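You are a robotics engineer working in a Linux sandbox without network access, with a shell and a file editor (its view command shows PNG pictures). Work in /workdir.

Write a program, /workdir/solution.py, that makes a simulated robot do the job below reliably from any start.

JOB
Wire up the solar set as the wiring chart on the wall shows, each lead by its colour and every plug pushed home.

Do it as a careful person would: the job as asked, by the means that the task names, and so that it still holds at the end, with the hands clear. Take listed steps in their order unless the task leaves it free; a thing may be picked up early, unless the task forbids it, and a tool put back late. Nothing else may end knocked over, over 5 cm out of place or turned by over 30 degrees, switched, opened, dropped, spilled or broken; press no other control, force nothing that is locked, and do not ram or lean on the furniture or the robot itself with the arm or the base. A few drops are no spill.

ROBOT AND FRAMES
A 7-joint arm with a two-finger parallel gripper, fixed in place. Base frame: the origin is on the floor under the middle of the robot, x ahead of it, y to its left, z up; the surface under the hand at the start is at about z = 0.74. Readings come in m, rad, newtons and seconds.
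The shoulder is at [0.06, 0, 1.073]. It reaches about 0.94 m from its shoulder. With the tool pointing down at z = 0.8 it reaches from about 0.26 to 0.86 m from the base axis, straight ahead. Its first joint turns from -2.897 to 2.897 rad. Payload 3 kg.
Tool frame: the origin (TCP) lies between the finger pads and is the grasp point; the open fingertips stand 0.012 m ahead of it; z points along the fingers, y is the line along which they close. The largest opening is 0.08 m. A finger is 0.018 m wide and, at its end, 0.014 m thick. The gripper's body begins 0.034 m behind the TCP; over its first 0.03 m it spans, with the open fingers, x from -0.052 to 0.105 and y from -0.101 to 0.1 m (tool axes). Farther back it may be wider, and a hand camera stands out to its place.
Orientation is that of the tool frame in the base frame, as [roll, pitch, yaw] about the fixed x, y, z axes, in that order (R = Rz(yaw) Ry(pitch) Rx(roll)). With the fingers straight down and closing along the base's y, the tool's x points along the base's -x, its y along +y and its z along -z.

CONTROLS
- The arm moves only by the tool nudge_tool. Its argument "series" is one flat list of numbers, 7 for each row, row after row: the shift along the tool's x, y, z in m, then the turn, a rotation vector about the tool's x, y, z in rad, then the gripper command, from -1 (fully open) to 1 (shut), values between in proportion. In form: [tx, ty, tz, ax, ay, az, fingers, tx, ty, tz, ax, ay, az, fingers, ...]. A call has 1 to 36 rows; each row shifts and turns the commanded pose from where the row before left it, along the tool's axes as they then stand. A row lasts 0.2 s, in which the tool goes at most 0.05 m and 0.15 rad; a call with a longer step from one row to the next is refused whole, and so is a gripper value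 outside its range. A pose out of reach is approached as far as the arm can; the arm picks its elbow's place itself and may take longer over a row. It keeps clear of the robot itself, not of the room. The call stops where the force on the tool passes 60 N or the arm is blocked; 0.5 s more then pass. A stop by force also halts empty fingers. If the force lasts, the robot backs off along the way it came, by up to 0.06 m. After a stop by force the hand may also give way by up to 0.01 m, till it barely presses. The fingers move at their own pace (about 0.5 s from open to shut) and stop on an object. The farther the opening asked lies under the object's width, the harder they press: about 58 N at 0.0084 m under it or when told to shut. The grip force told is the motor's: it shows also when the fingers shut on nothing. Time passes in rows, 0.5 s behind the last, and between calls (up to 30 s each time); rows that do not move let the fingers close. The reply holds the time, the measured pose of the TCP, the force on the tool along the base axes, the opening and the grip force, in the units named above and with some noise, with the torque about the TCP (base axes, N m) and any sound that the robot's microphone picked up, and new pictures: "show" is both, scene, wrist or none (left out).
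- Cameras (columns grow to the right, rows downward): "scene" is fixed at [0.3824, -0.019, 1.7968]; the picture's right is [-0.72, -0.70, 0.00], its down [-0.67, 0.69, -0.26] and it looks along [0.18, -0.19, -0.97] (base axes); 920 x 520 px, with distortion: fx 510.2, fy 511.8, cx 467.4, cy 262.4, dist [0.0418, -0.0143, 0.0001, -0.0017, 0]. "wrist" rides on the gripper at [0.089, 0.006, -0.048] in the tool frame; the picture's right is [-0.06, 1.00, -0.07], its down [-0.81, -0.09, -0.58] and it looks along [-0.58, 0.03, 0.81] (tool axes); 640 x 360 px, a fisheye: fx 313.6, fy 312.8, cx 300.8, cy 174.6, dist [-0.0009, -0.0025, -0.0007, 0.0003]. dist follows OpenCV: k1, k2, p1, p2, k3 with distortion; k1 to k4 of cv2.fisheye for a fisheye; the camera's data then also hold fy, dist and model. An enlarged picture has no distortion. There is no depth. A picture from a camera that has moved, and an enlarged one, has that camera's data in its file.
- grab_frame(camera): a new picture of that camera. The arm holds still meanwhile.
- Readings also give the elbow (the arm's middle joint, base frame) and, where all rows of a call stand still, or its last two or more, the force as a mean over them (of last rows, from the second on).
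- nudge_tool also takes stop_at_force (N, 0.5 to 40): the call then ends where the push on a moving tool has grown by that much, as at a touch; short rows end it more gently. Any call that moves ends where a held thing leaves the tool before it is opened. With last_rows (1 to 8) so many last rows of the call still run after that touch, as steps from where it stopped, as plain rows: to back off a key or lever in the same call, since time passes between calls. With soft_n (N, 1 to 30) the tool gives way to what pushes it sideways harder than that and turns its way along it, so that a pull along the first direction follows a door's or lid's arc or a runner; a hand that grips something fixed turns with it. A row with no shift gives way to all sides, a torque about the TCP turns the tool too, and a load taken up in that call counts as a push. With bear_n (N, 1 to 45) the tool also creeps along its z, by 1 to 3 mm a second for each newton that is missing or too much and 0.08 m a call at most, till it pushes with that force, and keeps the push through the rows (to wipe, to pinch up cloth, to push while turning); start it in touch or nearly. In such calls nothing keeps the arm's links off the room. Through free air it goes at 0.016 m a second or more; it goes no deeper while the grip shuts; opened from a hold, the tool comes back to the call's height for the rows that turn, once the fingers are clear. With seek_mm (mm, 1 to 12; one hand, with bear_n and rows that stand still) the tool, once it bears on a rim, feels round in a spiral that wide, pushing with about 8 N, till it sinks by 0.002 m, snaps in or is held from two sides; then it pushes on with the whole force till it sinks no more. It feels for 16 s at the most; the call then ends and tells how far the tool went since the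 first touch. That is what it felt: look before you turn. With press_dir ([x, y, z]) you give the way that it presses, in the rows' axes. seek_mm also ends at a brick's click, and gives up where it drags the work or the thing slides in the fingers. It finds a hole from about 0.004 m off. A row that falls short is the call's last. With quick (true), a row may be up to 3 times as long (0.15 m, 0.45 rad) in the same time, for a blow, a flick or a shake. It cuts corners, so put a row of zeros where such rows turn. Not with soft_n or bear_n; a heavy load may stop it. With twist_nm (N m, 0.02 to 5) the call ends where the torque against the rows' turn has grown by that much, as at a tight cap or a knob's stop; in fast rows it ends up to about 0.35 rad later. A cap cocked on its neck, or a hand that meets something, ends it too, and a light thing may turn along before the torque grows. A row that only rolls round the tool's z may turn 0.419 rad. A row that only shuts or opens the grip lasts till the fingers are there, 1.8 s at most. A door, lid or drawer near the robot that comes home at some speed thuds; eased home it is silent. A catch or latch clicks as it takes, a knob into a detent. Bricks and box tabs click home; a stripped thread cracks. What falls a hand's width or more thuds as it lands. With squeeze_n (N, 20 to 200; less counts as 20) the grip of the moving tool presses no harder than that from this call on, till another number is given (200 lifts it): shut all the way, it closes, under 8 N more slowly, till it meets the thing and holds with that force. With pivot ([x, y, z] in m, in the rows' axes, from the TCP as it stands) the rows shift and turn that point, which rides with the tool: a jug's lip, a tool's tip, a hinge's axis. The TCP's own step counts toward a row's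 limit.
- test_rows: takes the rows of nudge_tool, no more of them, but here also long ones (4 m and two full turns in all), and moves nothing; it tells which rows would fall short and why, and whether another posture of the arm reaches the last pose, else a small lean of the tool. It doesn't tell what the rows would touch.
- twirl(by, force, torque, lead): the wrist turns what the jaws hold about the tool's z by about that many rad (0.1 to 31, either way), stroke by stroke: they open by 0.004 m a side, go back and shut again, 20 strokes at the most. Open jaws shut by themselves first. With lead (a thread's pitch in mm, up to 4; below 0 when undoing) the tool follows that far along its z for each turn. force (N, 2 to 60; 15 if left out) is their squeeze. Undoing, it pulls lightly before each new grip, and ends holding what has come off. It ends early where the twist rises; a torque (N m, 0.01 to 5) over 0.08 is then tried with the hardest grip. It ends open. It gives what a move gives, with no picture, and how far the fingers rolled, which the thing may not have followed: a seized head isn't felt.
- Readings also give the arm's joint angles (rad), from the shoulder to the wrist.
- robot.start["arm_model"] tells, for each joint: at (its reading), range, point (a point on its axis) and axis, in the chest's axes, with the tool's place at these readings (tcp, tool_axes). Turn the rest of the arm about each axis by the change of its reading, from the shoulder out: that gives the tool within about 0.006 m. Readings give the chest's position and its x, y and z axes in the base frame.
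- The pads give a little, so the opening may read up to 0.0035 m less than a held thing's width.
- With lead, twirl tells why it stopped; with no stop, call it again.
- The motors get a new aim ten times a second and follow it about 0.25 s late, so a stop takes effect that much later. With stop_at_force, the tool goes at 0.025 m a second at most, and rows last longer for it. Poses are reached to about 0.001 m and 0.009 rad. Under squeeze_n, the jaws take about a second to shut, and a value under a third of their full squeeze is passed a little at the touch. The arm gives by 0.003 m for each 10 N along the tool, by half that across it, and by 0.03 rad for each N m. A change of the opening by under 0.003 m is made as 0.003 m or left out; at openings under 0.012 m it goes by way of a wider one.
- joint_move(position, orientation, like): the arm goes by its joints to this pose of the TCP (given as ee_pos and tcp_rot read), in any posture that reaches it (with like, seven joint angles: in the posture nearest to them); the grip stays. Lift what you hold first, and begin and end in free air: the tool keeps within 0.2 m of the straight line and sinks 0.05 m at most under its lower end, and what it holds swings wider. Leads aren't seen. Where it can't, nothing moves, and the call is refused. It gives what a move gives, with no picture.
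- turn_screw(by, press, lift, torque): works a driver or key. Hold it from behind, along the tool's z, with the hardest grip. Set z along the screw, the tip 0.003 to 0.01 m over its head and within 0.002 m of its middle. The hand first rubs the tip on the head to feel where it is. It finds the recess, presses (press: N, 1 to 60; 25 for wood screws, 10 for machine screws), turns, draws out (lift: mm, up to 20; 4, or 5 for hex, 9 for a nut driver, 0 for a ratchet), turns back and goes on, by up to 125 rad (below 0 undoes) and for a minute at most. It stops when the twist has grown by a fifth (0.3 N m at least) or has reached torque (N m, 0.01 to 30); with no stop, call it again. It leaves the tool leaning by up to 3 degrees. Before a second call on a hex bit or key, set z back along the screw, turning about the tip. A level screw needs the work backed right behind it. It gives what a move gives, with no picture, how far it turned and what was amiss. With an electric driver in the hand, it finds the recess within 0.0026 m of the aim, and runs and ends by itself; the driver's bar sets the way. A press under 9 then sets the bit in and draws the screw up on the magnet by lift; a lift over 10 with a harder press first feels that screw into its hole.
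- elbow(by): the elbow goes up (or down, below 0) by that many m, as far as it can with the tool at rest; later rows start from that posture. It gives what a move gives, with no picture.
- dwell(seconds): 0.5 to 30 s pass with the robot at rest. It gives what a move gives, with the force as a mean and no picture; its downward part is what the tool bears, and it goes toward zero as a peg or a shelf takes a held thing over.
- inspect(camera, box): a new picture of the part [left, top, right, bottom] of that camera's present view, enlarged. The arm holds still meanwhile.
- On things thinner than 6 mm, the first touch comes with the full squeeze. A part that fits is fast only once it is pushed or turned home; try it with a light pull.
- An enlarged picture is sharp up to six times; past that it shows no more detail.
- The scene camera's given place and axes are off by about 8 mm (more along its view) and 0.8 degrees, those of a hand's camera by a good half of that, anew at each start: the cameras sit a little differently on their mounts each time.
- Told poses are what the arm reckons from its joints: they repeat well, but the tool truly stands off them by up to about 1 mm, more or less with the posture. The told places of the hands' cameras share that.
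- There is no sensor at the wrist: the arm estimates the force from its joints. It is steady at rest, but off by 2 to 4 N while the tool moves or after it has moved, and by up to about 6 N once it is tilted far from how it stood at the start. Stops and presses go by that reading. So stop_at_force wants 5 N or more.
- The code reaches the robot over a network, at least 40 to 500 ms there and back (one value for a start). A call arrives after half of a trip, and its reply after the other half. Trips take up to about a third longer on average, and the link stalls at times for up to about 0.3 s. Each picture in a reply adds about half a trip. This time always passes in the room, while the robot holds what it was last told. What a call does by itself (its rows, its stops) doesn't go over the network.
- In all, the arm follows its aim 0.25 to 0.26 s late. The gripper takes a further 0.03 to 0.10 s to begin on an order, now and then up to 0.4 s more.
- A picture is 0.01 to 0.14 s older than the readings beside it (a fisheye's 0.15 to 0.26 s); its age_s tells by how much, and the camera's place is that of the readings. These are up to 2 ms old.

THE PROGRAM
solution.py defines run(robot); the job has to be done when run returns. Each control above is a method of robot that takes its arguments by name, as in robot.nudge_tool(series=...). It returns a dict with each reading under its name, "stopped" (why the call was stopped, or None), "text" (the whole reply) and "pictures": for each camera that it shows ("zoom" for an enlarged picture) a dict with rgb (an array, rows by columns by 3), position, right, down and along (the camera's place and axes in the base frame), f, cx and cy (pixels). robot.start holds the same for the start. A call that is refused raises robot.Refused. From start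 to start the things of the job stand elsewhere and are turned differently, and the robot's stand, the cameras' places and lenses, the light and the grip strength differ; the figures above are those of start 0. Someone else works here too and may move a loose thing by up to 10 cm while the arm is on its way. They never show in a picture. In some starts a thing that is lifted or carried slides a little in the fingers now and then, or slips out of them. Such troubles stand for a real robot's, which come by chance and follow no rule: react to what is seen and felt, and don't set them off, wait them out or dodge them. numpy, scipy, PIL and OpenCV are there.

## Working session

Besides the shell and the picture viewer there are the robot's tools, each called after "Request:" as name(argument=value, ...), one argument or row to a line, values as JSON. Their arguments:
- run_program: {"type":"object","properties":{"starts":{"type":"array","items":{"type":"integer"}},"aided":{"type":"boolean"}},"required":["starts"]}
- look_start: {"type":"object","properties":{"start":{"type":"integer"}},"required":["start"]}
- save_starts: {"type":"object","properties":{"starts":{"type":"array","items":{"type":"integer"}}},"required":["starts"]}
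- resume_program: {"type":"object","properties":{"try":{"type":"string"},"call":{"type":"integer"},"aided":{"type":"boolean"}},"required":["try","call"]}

Start 0 reads:
time_s: 0.0
ee_pos: [0.4716, -0.1039, 1.0319]
tcp_rot: [-3.141, 0.0, -3.141]
contact_force: [0.0, 0.0, 0.0]
torque: [0.0, 0.0, 0.0]
opening: 0.0799
grip_force: 0.0
joint angles: [-0.077, -0.328, -0.166, 2.525, -0.066, 0.942, -0.195]
elbow: [0.034, -0.0121, 1.398]
chest position: [-0.0, -0.0, 1.0729]
chest axes: [[1.0, -0.0001, 0.0], [0.0001, 1.0, 0.0], [0.0, 0.0, 1.0]]
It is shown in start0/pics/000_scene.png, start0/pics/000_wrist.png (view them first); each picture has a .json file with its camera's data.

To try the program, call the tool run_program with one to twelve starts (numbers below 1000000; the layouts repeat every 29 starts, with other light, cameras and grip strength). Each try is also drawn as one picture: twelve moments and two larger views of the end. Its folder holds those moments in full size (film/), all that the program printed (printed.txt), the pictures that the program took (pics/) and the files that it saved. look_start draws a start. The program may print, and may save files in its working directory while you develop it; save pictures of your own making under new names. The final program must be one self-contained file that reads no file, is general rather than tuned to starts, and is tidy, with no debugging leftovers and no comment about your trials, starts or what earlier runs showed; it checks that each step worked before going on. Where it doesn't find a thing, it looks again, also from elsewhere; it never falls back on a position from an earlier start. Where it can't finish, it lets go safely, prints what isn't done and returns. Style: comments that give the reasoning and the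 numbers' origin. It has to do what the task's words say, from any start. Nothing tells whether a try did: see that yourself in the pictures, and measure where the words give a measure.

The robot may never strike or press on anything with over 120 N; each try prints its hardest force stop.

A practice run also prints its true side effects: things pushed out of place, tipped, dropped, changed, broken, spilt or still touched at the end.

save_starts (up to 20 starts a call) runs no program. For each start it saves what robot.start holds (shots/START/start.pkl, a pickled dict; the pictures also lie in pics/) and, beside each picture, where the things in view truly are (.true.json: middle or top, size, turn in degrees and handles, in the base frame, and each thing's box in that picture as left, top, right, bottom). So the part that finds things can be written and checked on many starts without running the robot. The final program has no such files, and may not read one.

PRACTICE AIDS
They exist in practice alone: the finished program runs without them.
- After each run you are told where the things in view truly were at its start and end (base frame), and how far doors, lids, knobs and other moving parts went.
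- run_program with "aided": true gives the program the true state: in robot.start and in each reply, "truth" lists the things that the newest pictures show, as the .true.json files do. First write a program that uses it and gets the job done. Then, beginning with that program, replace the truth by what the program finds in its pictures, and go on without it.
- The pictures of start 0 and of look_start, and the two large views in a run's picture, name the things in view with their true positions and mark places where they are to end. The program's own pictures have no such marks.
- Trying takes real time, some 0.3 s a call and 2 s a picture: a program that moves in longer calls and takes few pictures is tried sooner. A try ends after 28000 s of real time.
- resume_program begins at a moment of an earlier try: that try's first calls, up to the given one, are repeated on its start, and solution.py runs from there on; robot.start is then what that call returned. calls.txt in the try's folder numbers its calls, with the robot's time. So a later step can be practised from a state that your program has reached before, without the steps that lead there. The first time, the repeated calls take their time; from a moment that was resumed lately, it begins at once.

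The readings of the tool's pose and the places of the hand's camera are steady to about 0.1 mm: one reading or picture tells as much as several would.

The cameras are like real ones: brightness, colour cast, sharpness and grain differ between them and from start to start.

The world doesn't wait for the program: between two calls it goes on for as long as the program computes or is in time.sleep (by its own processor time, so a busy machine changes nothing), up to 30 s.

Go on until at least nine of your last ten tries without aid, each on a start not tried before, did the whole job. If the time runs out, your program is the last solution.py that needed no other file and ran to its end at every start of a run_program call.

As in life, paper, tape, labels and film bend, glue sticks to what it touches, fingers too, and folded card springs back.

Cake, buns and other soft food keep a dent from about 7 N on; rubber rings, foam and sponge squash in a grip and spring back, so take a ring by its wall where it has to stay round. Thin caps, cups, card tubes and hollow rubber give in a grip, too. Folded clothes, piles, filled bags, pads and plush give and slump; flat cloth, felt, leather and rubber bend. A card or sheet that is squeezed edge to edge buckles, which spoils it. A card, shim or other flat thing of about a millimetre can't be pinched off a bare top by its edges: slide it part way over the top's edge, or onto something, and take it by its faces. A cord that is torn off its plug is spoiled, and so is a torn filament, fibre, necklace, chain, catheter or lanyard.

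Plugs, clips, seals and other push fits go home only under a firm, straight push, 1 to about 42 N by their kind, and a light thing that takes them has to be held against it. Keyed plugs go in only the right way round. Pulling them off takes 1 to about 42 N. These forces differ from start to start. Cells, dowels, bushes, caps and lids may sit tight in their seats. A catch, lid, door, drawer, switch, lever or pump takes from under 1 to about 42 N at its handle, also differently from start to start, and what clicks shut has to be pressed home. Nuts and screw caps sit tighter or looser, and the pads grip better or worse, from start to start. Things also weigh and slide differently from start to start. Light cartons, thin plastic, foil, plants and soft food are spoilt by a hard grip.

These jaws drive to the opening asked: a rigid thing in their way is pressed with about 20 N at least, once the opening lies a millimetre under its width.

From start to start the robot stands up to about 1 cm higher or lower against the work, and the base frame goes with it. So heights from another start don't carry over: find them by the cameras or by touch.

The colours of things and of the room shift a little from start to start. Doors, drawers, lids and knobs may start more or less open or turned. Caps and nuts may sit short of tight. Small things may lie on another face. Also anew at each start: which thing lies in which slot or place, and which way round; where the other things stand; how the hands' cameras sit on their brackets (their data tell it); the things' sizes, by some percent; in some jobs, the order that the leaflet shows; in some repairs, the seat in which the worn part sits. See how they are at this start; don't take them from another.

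```bash
cd /workdir && ls -laR . | head -50 && cat start0/pics/*.json; nproc; free -g; python3 -c "import cv2, scipy, numpy; print(cv2.__version__, scipy.__version__, numpy.__version__)"
```

```text
.:
total 16
drwxr-xr-x  4 agent agent 4096 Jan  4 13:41 .
drwxr-xr-x 22 root  root  4096 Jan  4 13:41 ..
drwxr-xr-x  2 agent agent 4096 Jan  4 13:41 pics
drwxr-xr-x  3 agent agent 4096 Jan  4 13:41 start0

./pics:
total 8
drwxr-xr-x 2 agent agent 4096 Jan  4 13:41 .
drwxr-xr-x 4 agent agent 4096 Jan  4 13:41 ..

./start0:
total 12
drwxr-xr-x 3 agent agent 4096 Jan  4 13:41 .
drwxr-xr-x 4 agent agent 4096 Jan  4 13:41 ..
drwxr-xr-x 2 agent agent 4096 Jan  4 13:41 pics

./start0/pics:
total 1064
drwxr-xr-x 2 agent agent   4096 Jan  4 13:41 .
drwxr-xr-x 3 agent agent   4096 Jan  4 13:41 ..
-rw-r--r-- 1 agent agent    277 Jan  1  1970 000_scene.json
-rw-r--r-- 1 agent agent 740796 Jan  1  1970 000_scene.png
-rw-r--r-- 1 agent agent    276 Jan  1  1970 000_wrist.json
-rw-r--r-- 1 agent agent 330126 Jan  1  1970 000_wrist.png
{"position": [0.3824, -0.019, 1.7968], "right": [-0.7183, -0.6957, 0.0], "down": [-0.6721, 0.694, -0.2581], "along": [0.1795, -0.1854, -0.9661], "f": 510.2, "cx": 467.4, "cy": 262.4, "fy": 511.8, "dist": [0.0418, -0.0143, 0.0001, -0.0017, 0], "model": "radial", "age_s": 0.053}{"position": [0.3821, -0.0978, 1.0789], "right": [0.0545, 0.9958, 0.0735], "down": [0.8099, -0.0872, 0.5801], "along": [0.584, 0.0278, -0.8113], "f": 313.6, "cx": 300.8, "cy": 174.6, "fy": 312.8, "dist": [-0.0009, -0.0025, -0.0007, 0.0003], "model": "fisheye", "age_s": 0.215}2
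               total        used        free      shared  buff/cache   available
Mem:               3           0           3           0           0           3
Swap:              0           0           0
4.12.0 1.16.1 2.3.5
```

View /workdir/start0/pics/000_scene.png

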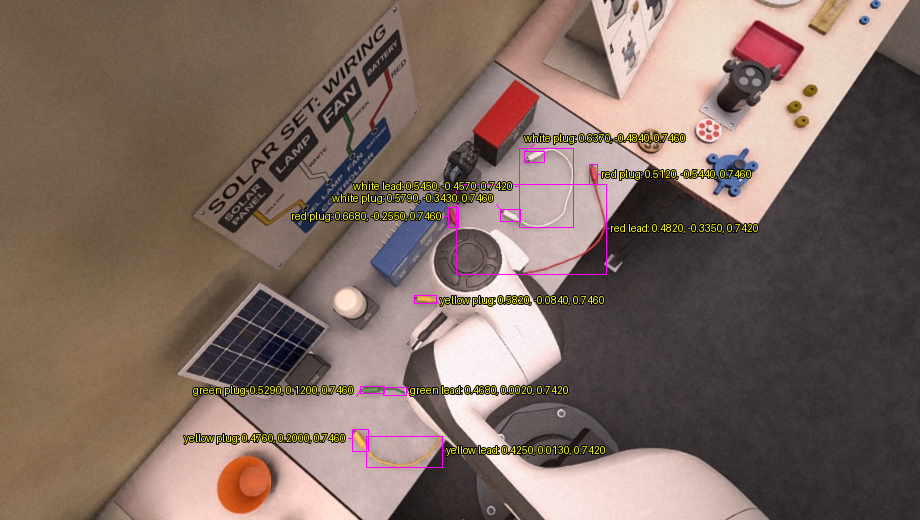

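View /workdir/start0/pics/000_wrist.png

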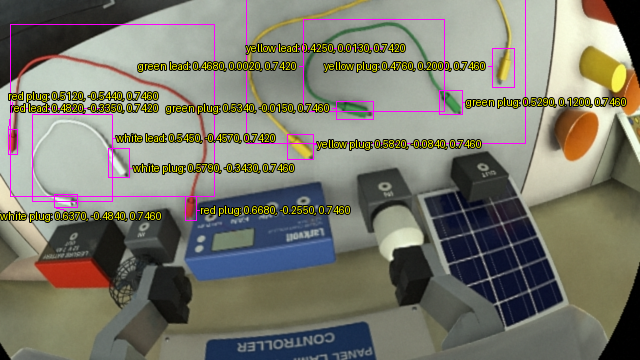

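Request:
save_starts(
  starts=[0,1,2,3,4,5,6,7,8,9,10,11,12,13,14],
)

```text
shots/0: start.pkl, pics/000_scene.true.json, pics/000_wrist.true.json
shots/1: start.pkl, pics/000_scene.true.json, pics/000_wrist.true.json
shots/2: start.pkl, pics/000_scene.true.json, pics/000_wrist.true.json
shots/3: start.pkl, pics/000_scene.true.json, pics/000_wrist.true.json
shots/4: start.pkl, pics/000_scene.true.json, pics/000_wrist.true.json
shots/5: start.pkl, pics/000_scene.true.json, pics/000_wrist.true.json
shots/6: start.pkl, 
shots/7: start.pkl, pics/000_scene.true.json, pics/000_wrist.true.json
shots/8: start.pkl, pics/000_scene.true.json, pics/000_wrist.true.json
shots/9: start.pkl, pics/000_scene.true.json, pics/000_wrist.true.json
shots/10: start.pkl, pics/000_scene.true.json, pics/000_wrist.true.json
shots/11: start.pkl, pics/000_scene.true.json, pics/000_wrist.true.json
shots/12: start.pkl, pics/000_scene.true.json, pics/000_wrist.true.json
shots/13: start.pkl, pics/000_scene.true.json, pics/000_wrist.true.json
shots/14: start.pkl, pics/000_scene.true.json, pics/000_wrist.true.json
```

Request:
look_start(
  start=1,
)

```text
time_s: 0.0
ee_pos: [0.0869, 0.3759, 1.0511]
tcp_rot: [-3.141, 0.0, -3.141]
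contact_force: [0.0, 0.0, 0.0]
torque: [0.0, 0.0, 0.0]
opening: 0.08
grip_force: 0.1
joint angles: [1.302, -0.515, 0.188, 2.628, 0.108, 1.025, 1.41]
elbow: [0.0221, -0.0782, 1.388]
chest position: [-0.0001, -0.0001, 1.0729]
chest axes: [[1.0, 0.0002, 0.0], [-0.0002, 1.0, 0.0], [0.0, 0.0, 1.0]]
pictures: runs/002_start1/pics/000_scene.png, runs/002_start1/pics/000_wrist.png
```

```bash
cd /workdir && ls -R shots/0 shots/6; cat shots/0/pics/000_scene.true.json; echo; cat shots/0/pics/000_wrist.true.json; python3 -c "
import pickle
d=pickle.load(open('shots/0/start.pkl','rb'))
for k,v in d.items():
    if k=='pictures':
        for c,p in v.items(): print(c,{a:(b if a!='rgb' else b.shape) for a,b in p.items()})
    else: print(k,v)
for i in range(15):
    d=pickle.load(open(f'shots/{i}/start.pkl','rb'))
    print(i,d['ee_pos'],d['tcp_rot'],{c:(p['position'],p['along'],p['rgb'].shape,p['f']) for c,p in d['pictures'].items()})
"
```

```text
shots/0:
pics
start.pkl

shots/0/pics:
000_scene.json
000_scene.png
000_scene.true.json
000_wrist.json
000_wrist.png
000_wrist.true.json

shots/6:
pics
start.pkl

shots/6/pics:
000_scene.json
000_scene.png
000_wrist.json
000_wrist.png
{"time_s": 0.0, "things": [{"name": "yellow lead", "centre": [0.425, 0.013, 0.742], "corners": [[0.369, 0.158, 0.742], [0.447, -0.13, 0.742], [0.564, -0.097, 0.746], [0.454, 0.202, 0.746]], "top_z": 0.746, "box": [366, 436, 442, 467]}, {"name": "yellow plug", "centre": [0.476, 0.2, 0.746], "size": [0.013, 0.013, 0.048], "yaw": -97.0, "tilt": 90, "foot_top_z": [0.739, 0.752], "box": [352, 429, 368, 451]}, {"name": "yellow plug", "centre": [0.582, -0.084, 0.746], "size": [0.013, 0.013, 0.048], "yaw": -52.0, "tilt": 90, "foot_top_z": [0.739, 0.752], "box": [414, 295, 436, 303]}, {"name": "red lead", "centre":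 [0.482, -0.335, 0.742], "corners": [[0.406, -0.447, 0.741], [0.495, -0.53, 0.746], [0.648, -0.246, 0.746], [0.523, -0.206, 0.742]], "top_z": 0.746, "box": [456, 184, 606, 274]}, {"name": "red plug", "centre": [0.512, -0.544, 0.746], "size": [0.013, 0.013, 0.048], "yaw": -129.0, "tilt": 90, "foot_top_z": [0.739, 0.752], "box": [589, 164, 597, 184]}, {"name": "red plug", "centre": [0.668, -0.255, 0.746], "size": [0.013, 0.013, 0.048], "yaw": -113.0, "tilt": 90, "foot_top_z": [0.739, 0.752], "box": [448, 207, 458, 227]}, {"name": "white lead", "centre": [0.545, -0.457, 0.742], "corners": [[0.505, -0.393, 0.741], [0.572, -0.529, 0.742], [0.627, -0.514, 0.745], [0.558, -0.349, 0.746]], "top_z": 0.746, "box": [519, 148, 573, 227]}, {"name": "white plug", "centre": [0.579, -0.343, 0.746], "size": [0.013, 0.013, 0.048], "yaw": -74.0, "tilt": 90, "foot_top_z": [0.739, 0.752], "box": [500, 209, 520, 221]}, {"name": "white plug", "centre": [0.637, -0.484, 0.746], "size": [0.013, 0.013, 0.048], "yaw": -18.0, "tilt": 90, "foot_top_z": [0.739, 0.753], "box": [524, 151, 544, 162]}, {"name": "green lead", "centre": [0.468, 0.002, 0.742], "corners": [[0.437, 0.049, 0.742], [0.46, -0.062, 0.742], [0.515, -0.062, 0.744], [0.514, 0.103, 0.746]], "top_z": 0.746, "box": [383, 387, 406, 395]}, {"name": "green plug", "centre": [0.534, -0.015, 0.746], "size": [0.013, 0.013, 0.048], "yaw": -20.0, "tilt": 90, "foot_top_z": [0.739, 0.753]}, {"name": "green plug", "centre": [0.529, 0.12, 0.746], "size": [0.013, 0.013, 0.048], "yaw": -42.0, "tilt": 90, "foot_top_z": [0.739, 0.752], "box": [360, 386, 384, 393]}]}
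{"time_s": 0.0, "things": [{"name": "yellow lead", "centre": [0.425, 0.013, 0.742], "corners": [[0.369, 0.158, 0.742], [0.447, -0.13, 0.742], [0.564, -0.097, 0.746], [0.454, 0.202, 0.746]], "top_z": 0.746, "box": [246, -42, 525, 143]}, {"name": "yellow plug", "centre": [0.476, 0.2, 0.746], "size": [0.013, 0.013, 0.048], "yaw": -97.0, "tilt": 90, "foot_top_z": [0.739, 0.752], "box": [492, 48, 514, 87]}, {"name": "yellow plug", "centre": [0.582, -0.084, 0.746], "size": [0.013, 0.013, 0.048], "yaw": -52.0, "tilt": 90, "foot_top_z": [0.739, 0.752], "box": [287, 134, 313, 159]}, {"name": "red lead", "centre": [0.482, -0.335, 0.742], "corners": [[0.406, -0.447, 0.741], [0.495, -0.53, 0.746], [0.648, -0.246, 0.746], [0.523, -0.206, 0.742]], "top_z": 0.746, "box": [10, 24, 214, 196]}, {"name": "red plug", "centre": [0.512, -0.544, 0.746], "size": [0.013, 0.013, 0.048], "yaw": -129.0, "tilt": 90, "foot_top_z": [0.739, 0.752], "box": [8, 129, 17, 154]}, {"name": "red plug", "centre": [0.668, -0.255, 0.746], "size": [0.013, 0.013, 0.048], "yaw": -113.0, "tilt": 90, "foot_top_z": [0.739, 0.752], "box": [185, 196, 196, 220]}, {"name": "white lead", "centre": [0.545, -0.457, 0.742], "corners": [[0.505, -0.393, 0.741], [0.572, -0.529, 0.742], [0.627, -0.514, 0.745], [0.558, -0.349, 0.746]], "top_z": 0.746, "box": [32, 114, 112, 201]}, {"name": "white plug", "centre": [0.579, -0.343, 0.746], "size": [0.013, 0.013, 0.048], "yaw": -74.0, "tilt": 90, "foot_top_z": [0.739, 0.752], "box": [108, 148, 129, 177]}, {"name": "white plug", "centre": [0.637, -0.484, 0.746], "size": [0.013, 0.013, 0.048], "yaw": -18.0, "tilt": 90, "foot_top_z": [0.739, 0.753], "box": [54, 194, 77, 207]}, {"name": "green lead", "centre": [0.468, 0.002, 0.742], "corners": [[0.437, 0.049, 0.742], [0.46, -0.062, 0.742],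 [0.515, -0.062, 0.744], [0.514, 0.103, 0.746]], "top_z": 0.746, "box": [303, 19, 444, 111]}, {"name": "green plug", "centre": [0.534, -0.015, 0.746], "size": [0.013, 0.013, 0.048], "yaw": -20.0, "tilt": 90, "foot_top_z": [0.739, 0.753], "box": [336, 101, 373, 119]}, {"name": "green plug", "centre": [0.529, 0.12, 0.746], "size": [0.013, 0.013, 0.048], "yaw": -42.0, "tilt": 90, "foot_top_z": [0.739, 0.752], "box": [439, 90, 462, 114]}]}stopped None
text time_s: 0.0
ee_pos: [0.4716, -0.1039, 1.0319]
tcp_rot: [-3.141, 0.0, -3.141]
contact_force: [0.0, 0.0, 0.0]
torque: [0.0, 0.0, 0.0]
opening: 0.0799
grip_force: 0.0
joint angles: [-0.077, -0.328, -0.166, 2.525, -0.066, 0.942, -0.195]
elbow: [0.034, -0.0121, 1.398]
chest position: [-0.0, -0.0, 1.0729]
chest axes: [[1.0, -0.0001, 0.0], [0.0001, 1.0, 0.0], [0.0, 0.0, 1.0]]
time_s 0.0
ee_pos [0.4716, -0.1039, 1.0319]
tcp_rot [-3.141, 0.0, -3.141]
contact_force [0.0, 0.0, 0.0]
torque [0.0, 0.0, 0.0]
opening 0.0799
grip_force 0.0
joint angles [-0.077, -0.328, -0.166, 2.525, -0.066, 0.942, -0.195]
elbow [0.034, -0.0121, 1.398]
chest position [-0.0, -0.0, 1.0729]
chest axes [[1.0, -0.0001, 0.0], [0.0001, 1.0, 0.0], [0.0, 0.0, 1.0]]
scene {'position': array([ 0.3824, -0.019 ,  1.7968]), 'right': array([-0.7183, -0.6957,  0.    ]), 'down': array([-0.6721,  0.694 , -0.2581]), 'along': array([ 0.1795, -0.1854, -0.9661]), 'f': 510.2, 'cx': 467.4, 'cy': 262.4, 'fy': 511.8, 'dist': array([ 0.0418, -0.0143,  0.0001, -0.0017,  0.    ]), 'model': 'radial', 'age_s': 0.053, 'rgb': (520, 920, 3)}
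wrist {'position': array([ 0.3821, -0.0978,  1.0789]), 'right': array([0.0545, 0.9958, 0.0735]), 'down': array([ 0.8099, -0.0872,  0.5801]), 'along': array([ 0.584 ,  0.0278, -0.8113]), 'f': 313.6, 'cx': 300.8, 'cy': 174.6, 'fy': 312.8, 'dist': array([-0.0009, -0.0025, -0.0007,  0.0003]), 'model': 'fisheye', 'age_s': 0.215, 'rgb': (360, 640, 3)}
arm_model {'at': [-0.07714, -0.32865, -0.16581, 2.52532, -0.06597, 0.94195, -0.19478], 'range': [[-2.86234, 2.86234], [-1.72788, 1.72788], [-2.86234, 2.86234], [0.10472, 3.03687], [-2.86234, 2.86234], [-0.57596, 3.12414], [-3.64774, 2.07694]], 'point': [[0.06, 0.0, 0.0], [0.06, 0.0, 0.0], [-0.0417, 0.0079, 0.2991], [0.0341, -0.0117, 0.3254], [0.3851, -0.0867, 0.166], [0.3851, -0.0867, 0.166], [0.4714, -0.1038, 0.059]], 'axis': [[0.0, 0.0, 1.0], [0.0771, 0.997, 0.0], [-0.3218, 0.0249, 0.9465], [0.2318, 0.9713, 0.0533], [0.7932, -0.157, -0.5884], [0.1942, 0.981, -0.0001], [-0.0002, 0.0, -1.0]], 'slides': [False, False, False, False, False, False, False], 'tcp': [0.4714, -0.1038, -0.041], 'tool_axes': [[-1.0, 0.0006, 0.0002], [0.0006, 1.0, 0.0], [-0.0002, 0.0, -1.0]]}
0 [0.4716, -0.1039, 1.0319] [-3.141, 0.0, -3.141] {'scene': (array([ 0.3824, -0.019 ,  1.7968]), array([ 0.1795, -0.1854, -0.9661]), (520, 920, 3), 510.2), 'wrist': (array([ 0.3821, -0.0978,  1.0789]), array([ 0.584 ,  0.0278, -0.8113]), (360, 640, 3), 313.6)}
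1 [0.0869, 0.3759, 1.0511] [-3.141, 0.0, -3.141] {'scene': (array([-0.028 ,  0.377 ,  1.7767]), array([ 0.2626,  0.1527, -0.9528]), (520, 920, 3), 501.1), 'wrist': (array([0.0034, 0.3733, 1.0945]), array([ 0.6016, -0.0671, -0.7959]), (360, 640, 3), 295.8)}
2 [0.534, 0.0061, 1.0858] [-3.141, 0.0, -3.14] {'scene': (array([0.2984, 0.2266, 1.7864]), array([ 0.2773,  0.1926, -0.9413]), (520, 920, 3), 492.1), 'wrist': (array([0.4463, 0.0075, 1.1331]), array([ 0.5988,  0.0134, -0.8008]), (360, 640, 3), 284.3)}
3 [0.4014, 0.0862, 1.0738] [-3.141, 0.0, -3.14] {'scene': (array([0.5026, 0.1728, 1.7968]), array([ 0.0015,  0.2215, -0.9752]), (520, 920, 3), 435.8), 'wrist': (array([0.3114, 0.0873, 1.1212]), array([ 0.559 ,  0.0253, -0.8289]), (360, 640, 3), 315.9)}
4 [0.5465, 0.0491, 1.0983] [-3.142, 0.0, 3.141] {'scene': (array([ 0.5063, -0.3669,  1.791 ]), array([ 0.0991,  0.2192, -0.9706]), (520, 920, 3), 500.4), 'wrist': (array([0.4609, 0.049 , 1.1424]), array([ 0.5425,  0.0192, -0.8398]), (360, 640, 3), 282.2)}
5 [0.3327, -0.3531, 1.1133] [-3.142, 0.0, 3.142] {'scene': (array([ 0.5658, -0.2337,  1.8179]), array([ 0.101 ,  0.1833, -0.9778]), (520, 920, 3), 490.9), 'wrist': (array([ 0.2403, -0.3532,  1.1586]), array([ 0.5959, -0.0488, -0.8016]), (360, 640, 3), 280.3)}
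6 [0.3304, 0.4514, 1.0603] [-3.14, 0.001, 3.142] {'scene': (array([0.669 , 0.0222, 1.7928]), array([-0.0908,  0.2819, -0.9551]), (520, 920, 3), 523.2), 'wrist': (array([0.241 , 0.4564, 1.1056]), array([ 0.5785,  0.0267, -0.8153]), (360, 640, 3), 320.9)}
7 [0.2417, 0.4188, 1.0794] [3.142, 0.0, 3.141] {'scene': (array([0.4406, 0.2439, 1.8233]), array([ 0.0939,  0.1076, -0.9897]), (520, 920, 3), 491.5), 'wrist': (array([0.1485, 0.4195, 1.1257]), array([ 0.5177, -0.0559, -0.8537]), (360, 640, 3), 315.1)}
8 [0.4378, 0.2199, 1.1089] [-3.141, 0.0, -3.142] {'scene': (array([0.3836, 0.3868, 1.8076]), array([ 0.2253, -0.0494, -0.973 ]), (520, 920, 3), 501.9), 'wrist': (array([0.3512, 0.2153, 1.1535]), array([ 0.6271,  0.0598, -0.7766]), (360, 640, 3), 285.0)}
9 [0.3179, 0.4607, 1.0826] [-3.142, 0.0, -3.142] {'scene': (array([0.4849, 0.0953, 1.7708]), array([ 0.1356,  0.1983, -0.9707]), (520, 920, 3), 437.1), 'wrist': (array([0.2304, 0.4642, 1.1296]), array([ 0.6009, -0.0166, -0.7992]), (360, 640, 3), 297.3)}
10 [0.3901, 0.2884, 1.046] [3.141, 0.0, -3.141] {'scene': (array([0.5198, 0.1533, 1.752 ]), array([ 0.073 ,  0.2842, -0.956 ]), (520, 920, 3), 399.2), 'wrist': (array([0.2995, 0.2905, 1.0928]), array([ 0.593 , -0.0158, -0.8051]), (360, 640, 3), 288.6)}
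11 [0.5138, 0.0547, 1.0707] [3.141, -0.001, -3.14] {'scene': (array([0.4278, 0.1721, 1.8099]), array([ 0.1905,  0.2047, -0.9601]), (520, 920, 3), 517.7), 'wrist': (array([0.4243, 0.0563, 1.1159]), array([ 0.626 , -0.0598, -0.7776]), (360, 640, 3), 295.8)}
12 [0.3998, 0.0931, 1.0544] [-3.142, 0.0, -3.141] {'scene': (array([ 0.2493, -0.2946,  1.7504]), array([ 0.3647,  0.1321, -0.9217]), (520, 920, 3), 476.2), 'wrist': (array([0.3167, 0.0961, 1.0979]), array([ 0.5604,  0.0687, -0.8253]), (360, 640, 3), 297.6)}
13 [0.448, -0.1877, 1.0922] [3.14, -0.002, 3.142] {'scene': (array([ 0.2841, -0.0099,  1.7455]), array([ 0.3163,  0.2786, -0.9068]), (520, 920, 3), 544.6), 'wrist': (array([ 0.3587, -0.1933,  1.1366]), array([ 0.5629,  0.0162, -0.8264]), (360, 640, 3), 290.4)}
14 [0.1334, 0.463, 1.126] [3.141, 0.0, 3.142] {'scene': (array([0.3103, 0.1695, 1.7687]), array([ 0.1558,  0.2344, -0.9596]), (520, 920, 3), 467.3), 'wrist': (array([0.045 , 0.4591, 1.1697]), array([ 0.5963, -0.0354, -0.802 ]), (360, 640, 3), 303.5)}
```

View /workdir/runs/002_start1/pics/000_scene.png

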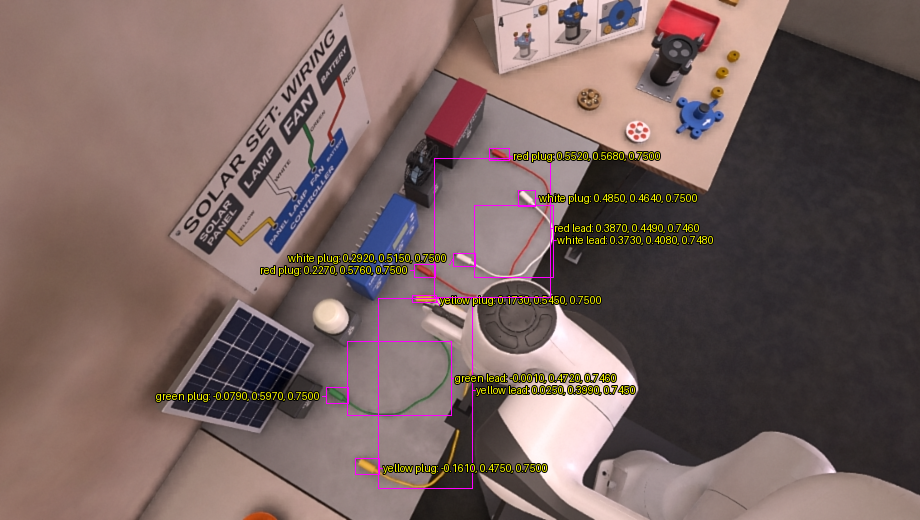

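View /workdir/runs/002_start1/pics/000_wrist.png

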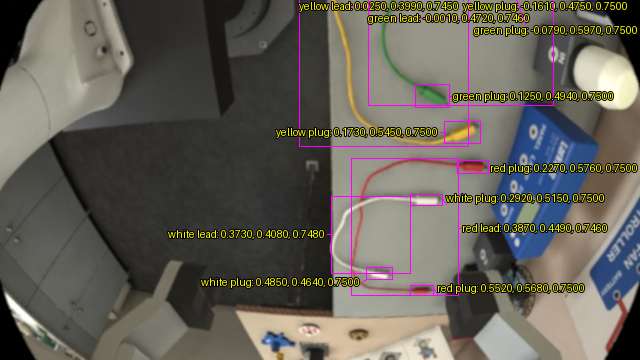

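Request:
save_starts(
  starts=[15,16,17,18,19,20,21,22,23,24,25,26,27,28],
)

```text
shots/15: start.pkl, pics/000_scene.true.json, pics/000_wrist.true.json
shots/16: start.pkl, pics/000_scene.true.json, pics/000_wrist.true.json
shots/17: start.pkl, 
shots/18: start.pkl, pics/000_scene.true.json, pics/000_wrist.true.json
shots/19: start.pkl, pics/000_scene.true.json, pics/000_wrist.true.json
shots/20: start.pkl, pics/000_scene.true.json, pics/000_wrist.true.json
shots/21: start.pkl, pics/000_scene.true.json, pics/000_wrist.true.json
shots/22: start.pkl, pics/000_scene.true.json, pics/000_wrist.true.json
shots/23: start.pkl, pics/000_scene.true.json, pics/000_wrist.true.json
shots/24: start.pkl, pics/000_scene.true.json, pics/000_wrist.true.json
shots/25: start.pkl, 
shots/26: start.pkl, pics/000_scene.true.json, pics/000_wrist.true.json
shots/27: start.pkl, 
shots/28: start.pkl, pics/000_scene.true.json, pics/000_wrist.true.json
```

```bash
cd /workdir && mkdir -p tmp && python3 -c "
import pickle,cv2,numpy as np
ims=[]
for i in range(29):
    d=pickle.load(open(f'shots/{i}/start.pkl','rb'))
    im=d['pictures']['scene']['rgb'][:,:,::-1].copy()
    cv2.putText(im,str(i),(10,40),0,1.4,(0,255,255),3)
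    ims.append(im)
ims.append(np.zeros_like(ims[0]))
for k in range(5):
    s=ims[k*6:k*6+6]
    cv2.imwrite(f'tmp/m{k}.jpg',np.vstack([np.hstack(s[j*2:j*2+2]) for j in range(3)]),[1,92])
"
```

```text
(no output)
```

View /workdir/tmp/m0.jpg

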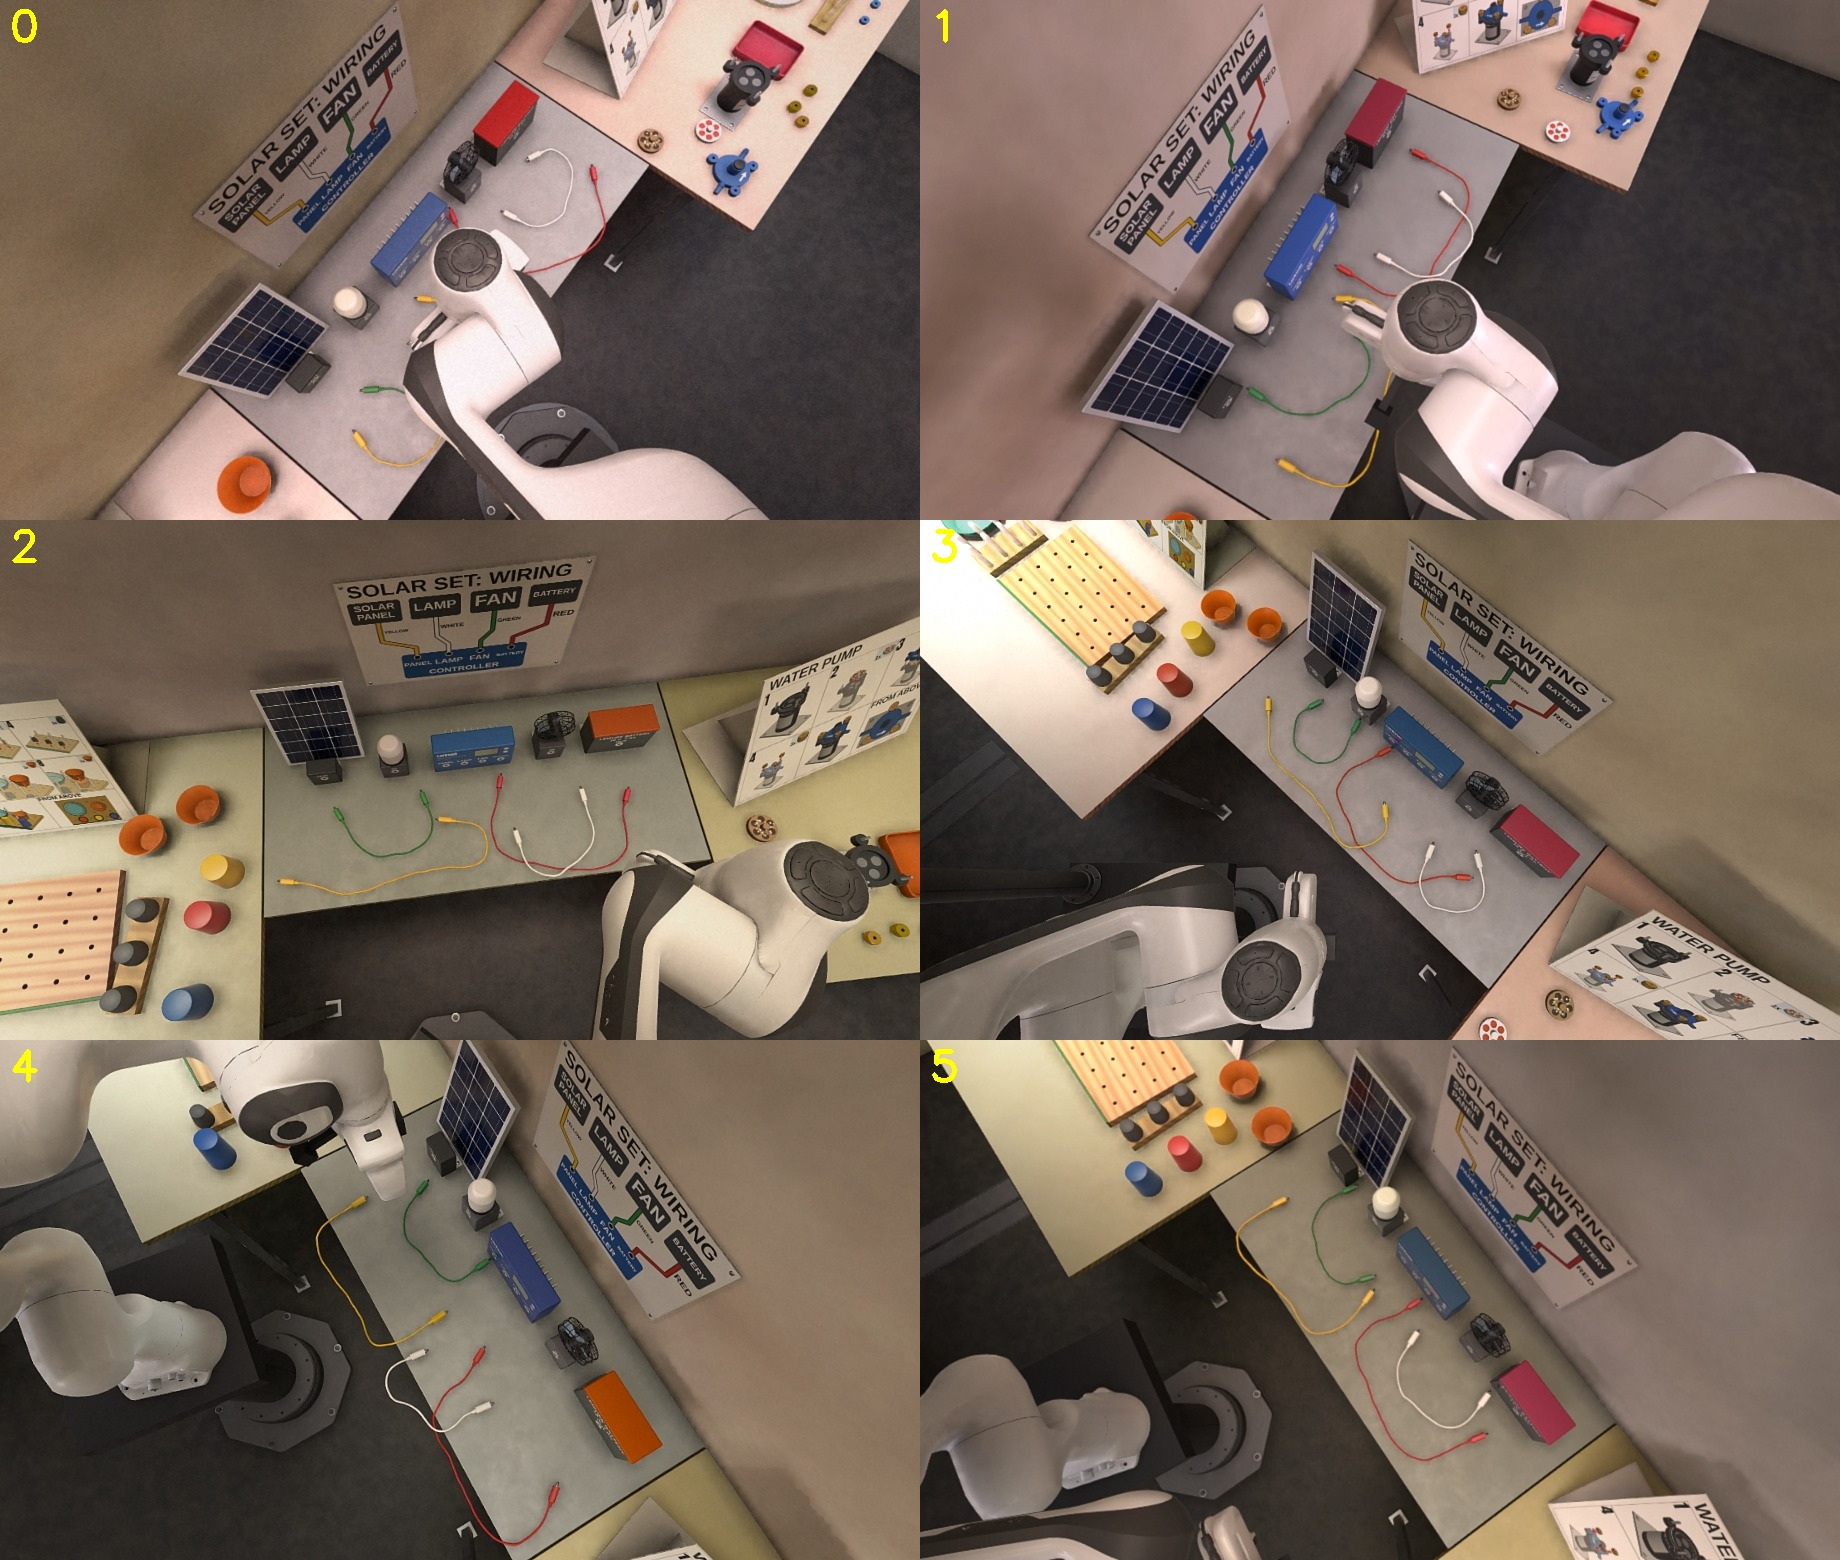

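View /workdir/tmp/m1.jpg

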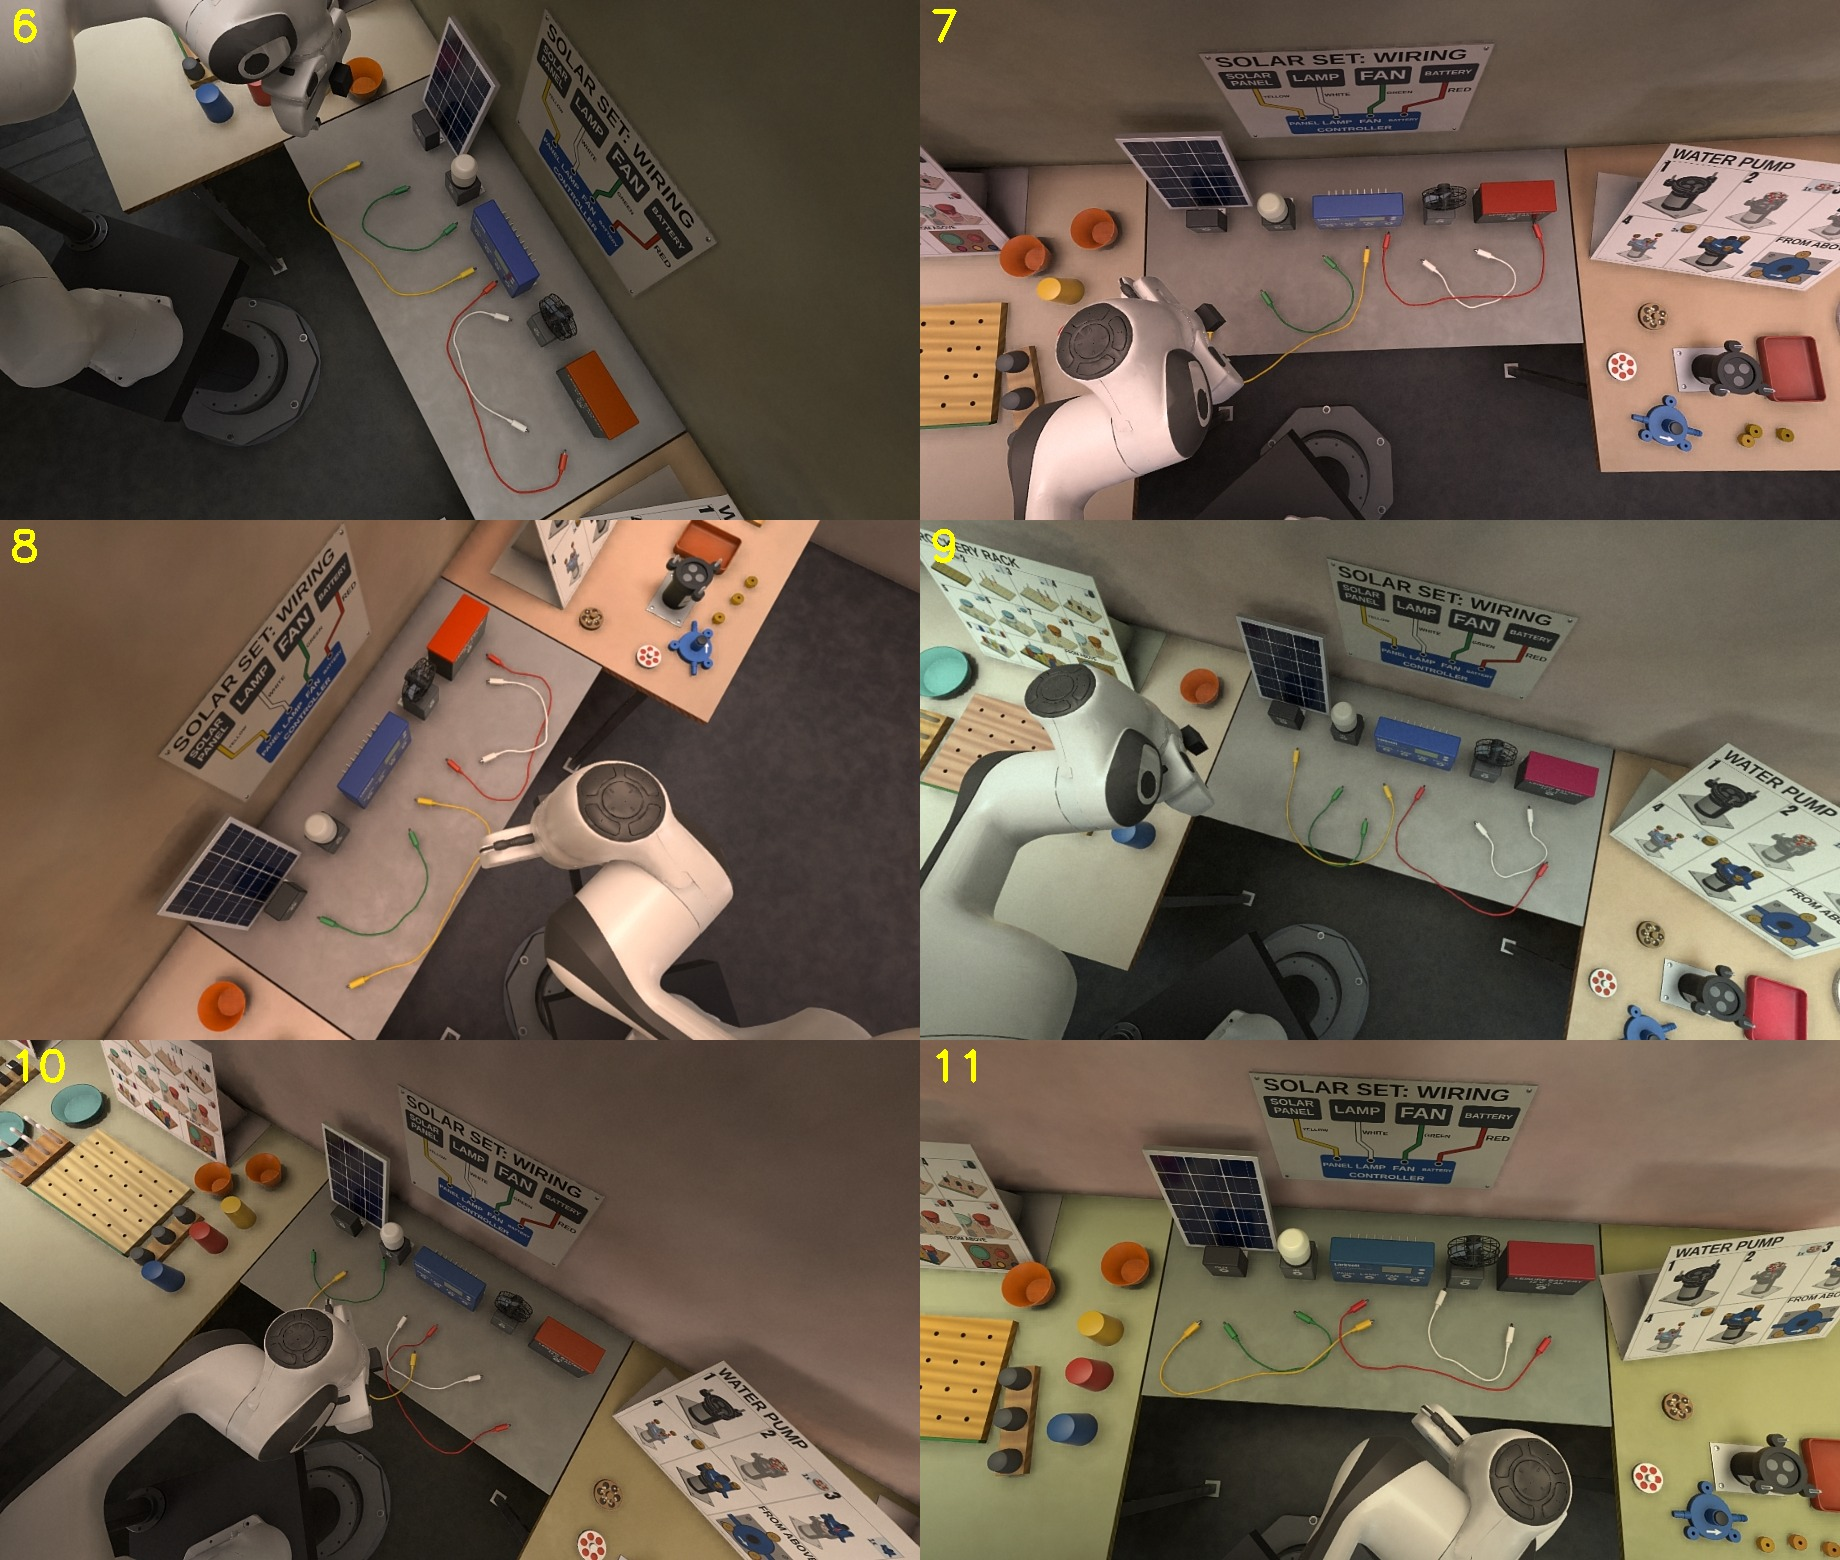

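```bash
cd /workdir && python3 -c "
import pickle,cv2,numpy as np
ims=[]
for i in range(12,29):
    d=pickle.load(open(f'shots/{i}/start.pkl','rb'))
    im=d['pictures']['scene']['rgb'][:,160:760,::-1].copy()
    cv2.putText(im,str(i),(10,40),0,1.4,(0,255,255),3)
    ims.append(cv2.resize(im,None,fx=.64,fy=.64,interpolation=cv2.INTER_AREA))
while len(ims)<20: ims.append(np.zeros_like(ims[0]))
cv2.imwrite(f'tmp/m.jpg',np.vstack([np.hstack(ims[j*5:j*5+5]) for j in range(4)]),[1,92])
"
python3 -c "
import json,glob,numpy as np
for i in range(29):
    try: t=json.load(open(f'/workdir/shots/{i}/pics/000_scene.true.json'))['things']
    except: continue
    P=np.array([x['centre'] for x in t if 'plug' in x['name']])
    print(i,set(x['name'] for x in t if 'plug' not in x['name'] and 'lead' not in x['name']),len(P),P.mean(0).round(3),np.hypot(P[:,0],P[:,1]).min().round(2),np.hypot(P[:,0],P[:,1]).max().round(2),set(tuple(x['size']) for x in t if 'plug' in x['name']),set(x['tilt'] for x in t if 'plug' in x['name']),P[:,2].min(),P[:,2].max())
"
```

```text
0 set() 8 [ 0.565 -0.176  0.746] 0.52 0.8 {(0.013, 0.013, 0.048)} {90} 0.746 0.746
1 set() 8 [0.202 0.529 0.75 ] 0.5 0.79 {(0.013, 0.013, 0.051)} {89, 90} 0.75 0.75
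2 set() 8 [0.567 0.379 0.747] 0.64 0.81 {(0.012, 0.012, 0.046)} {88, 90} 0.747 0.747
3 set() 8 [0.526 0.409 0.754] 0.63 0.79 {(0.014, 0.014, 0.052)} {89, 90} 0.754 0.754
4 {'camping cup'} 8 [ 0.577 -0.172  0.752] 0.51 0.84 {(0.013, 0.013, 0.05)} {90} 0.751 0.752
5 set() 8 [ 0.707 -0.052  0.751] 0.66 0.84 {(0.013, 0.013, 0.049)} {90} 0.751 0.751
7 set() 8 [0.539 0.357 0.749] 0.53 0.88 {(0.013, 0.013, 0.048)} {90} 0.749 0.749
8 set() 8 [0.612 0.342 0.743] 0.64 0.9 {(0.013, 0.013, 0.048)} {90} 0.743 0.743
9 {'camping cup'} 8 [0.643 0.23  0.743] 0.58 0.86 {(0.013, 0.013, 0.05)} {90} 0.743 0.743
10 set() 8 [0.481 0.432 0.743] 0.59 0.77 {(0.013, 0.013, 0.049)} {88, 89, 90} 0.743 0.744
11 set() 8 [0.605 0.358 0.752] 0.66 0.84 {(0.014, 0.014, 0.053)} {90} 0.752 0.752
12 {'camping cup'} 8 [ 0.575 -0.156  0.737] 0.48 0.82 {(0.012, 0.012, 0.046)} {97, 90} 0.737 0.738
13 {'valve'} 8 [0.582 0.226 0.748] 0.53 0.82 {(0.014, 0.014, 0.053)} {90} 0.748 0.749
14 {'camping cup'} 8 [0.485 0.408 0.748] 0.61 0.78 {(0.012, 0.012, 0.047)} {88, 90} 0.748 0.749
15 set() 8 [0.248 0.572 0.753] 0.52 0.9 {(0.013, 0.013, 0.048)} {90} 0.753 0.753
16 set() 8 [0.597 0.399 0.756] 0.63 0.94 {(0.012, 0.012, 0.047)} {90} 0.756 0.756
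18 {'camping cup', 'camping bowl'} 8 [0.604 0.283 0.748] 0.58 0.88 {(0.013, 0.013, 0.048)} {90} 0.748 0.748
19 set() 8 [0.532 0.363 0.743] 0.6 0.77 {(0.014, 0.014, 0.053)} {90} 0.743 0.744
20 set() 8 [0.514 0.239 0.737] 0.5 0.76 {(0.012, 0.012, 0.047)} {90} 0.737 0.737
21 {'camping cup', 'cup cone'} 8 [0.533 0.281 0.742] 0.53 0.82 {(0.012, 0.012, 0.046)} {89, 90} 0.742 0.742
22 set() 8 [ 0.56  -0.245  0.755] 0.52 0.86 {(0.013, 0.013, 0.049)} {90} 0.755 0.755
23 set() 8 [0.573 0.372 0.749] 0.65 0.85 {(0.013, 0.013, 0.048)} {90} 0.749 0.749
24 {'camping cup', 'camping bowl'} 8 [0.612 0.249 0.738] 0.57 0.85 {(0.014, 0.014, 0.053)} {90} 0.738 0.738
26 set() 8 [ 0.545 -0.173  0.738] 0.55 0.75 {(0.014, 0.014, 0.052)} {88, 89, 90} 0.738 0.739
28 set() 8 [0.584 0.365 0.744] 0.61 0.91 {(0.012, 0.012, 0.046)} {90} 0.744 0.744
```

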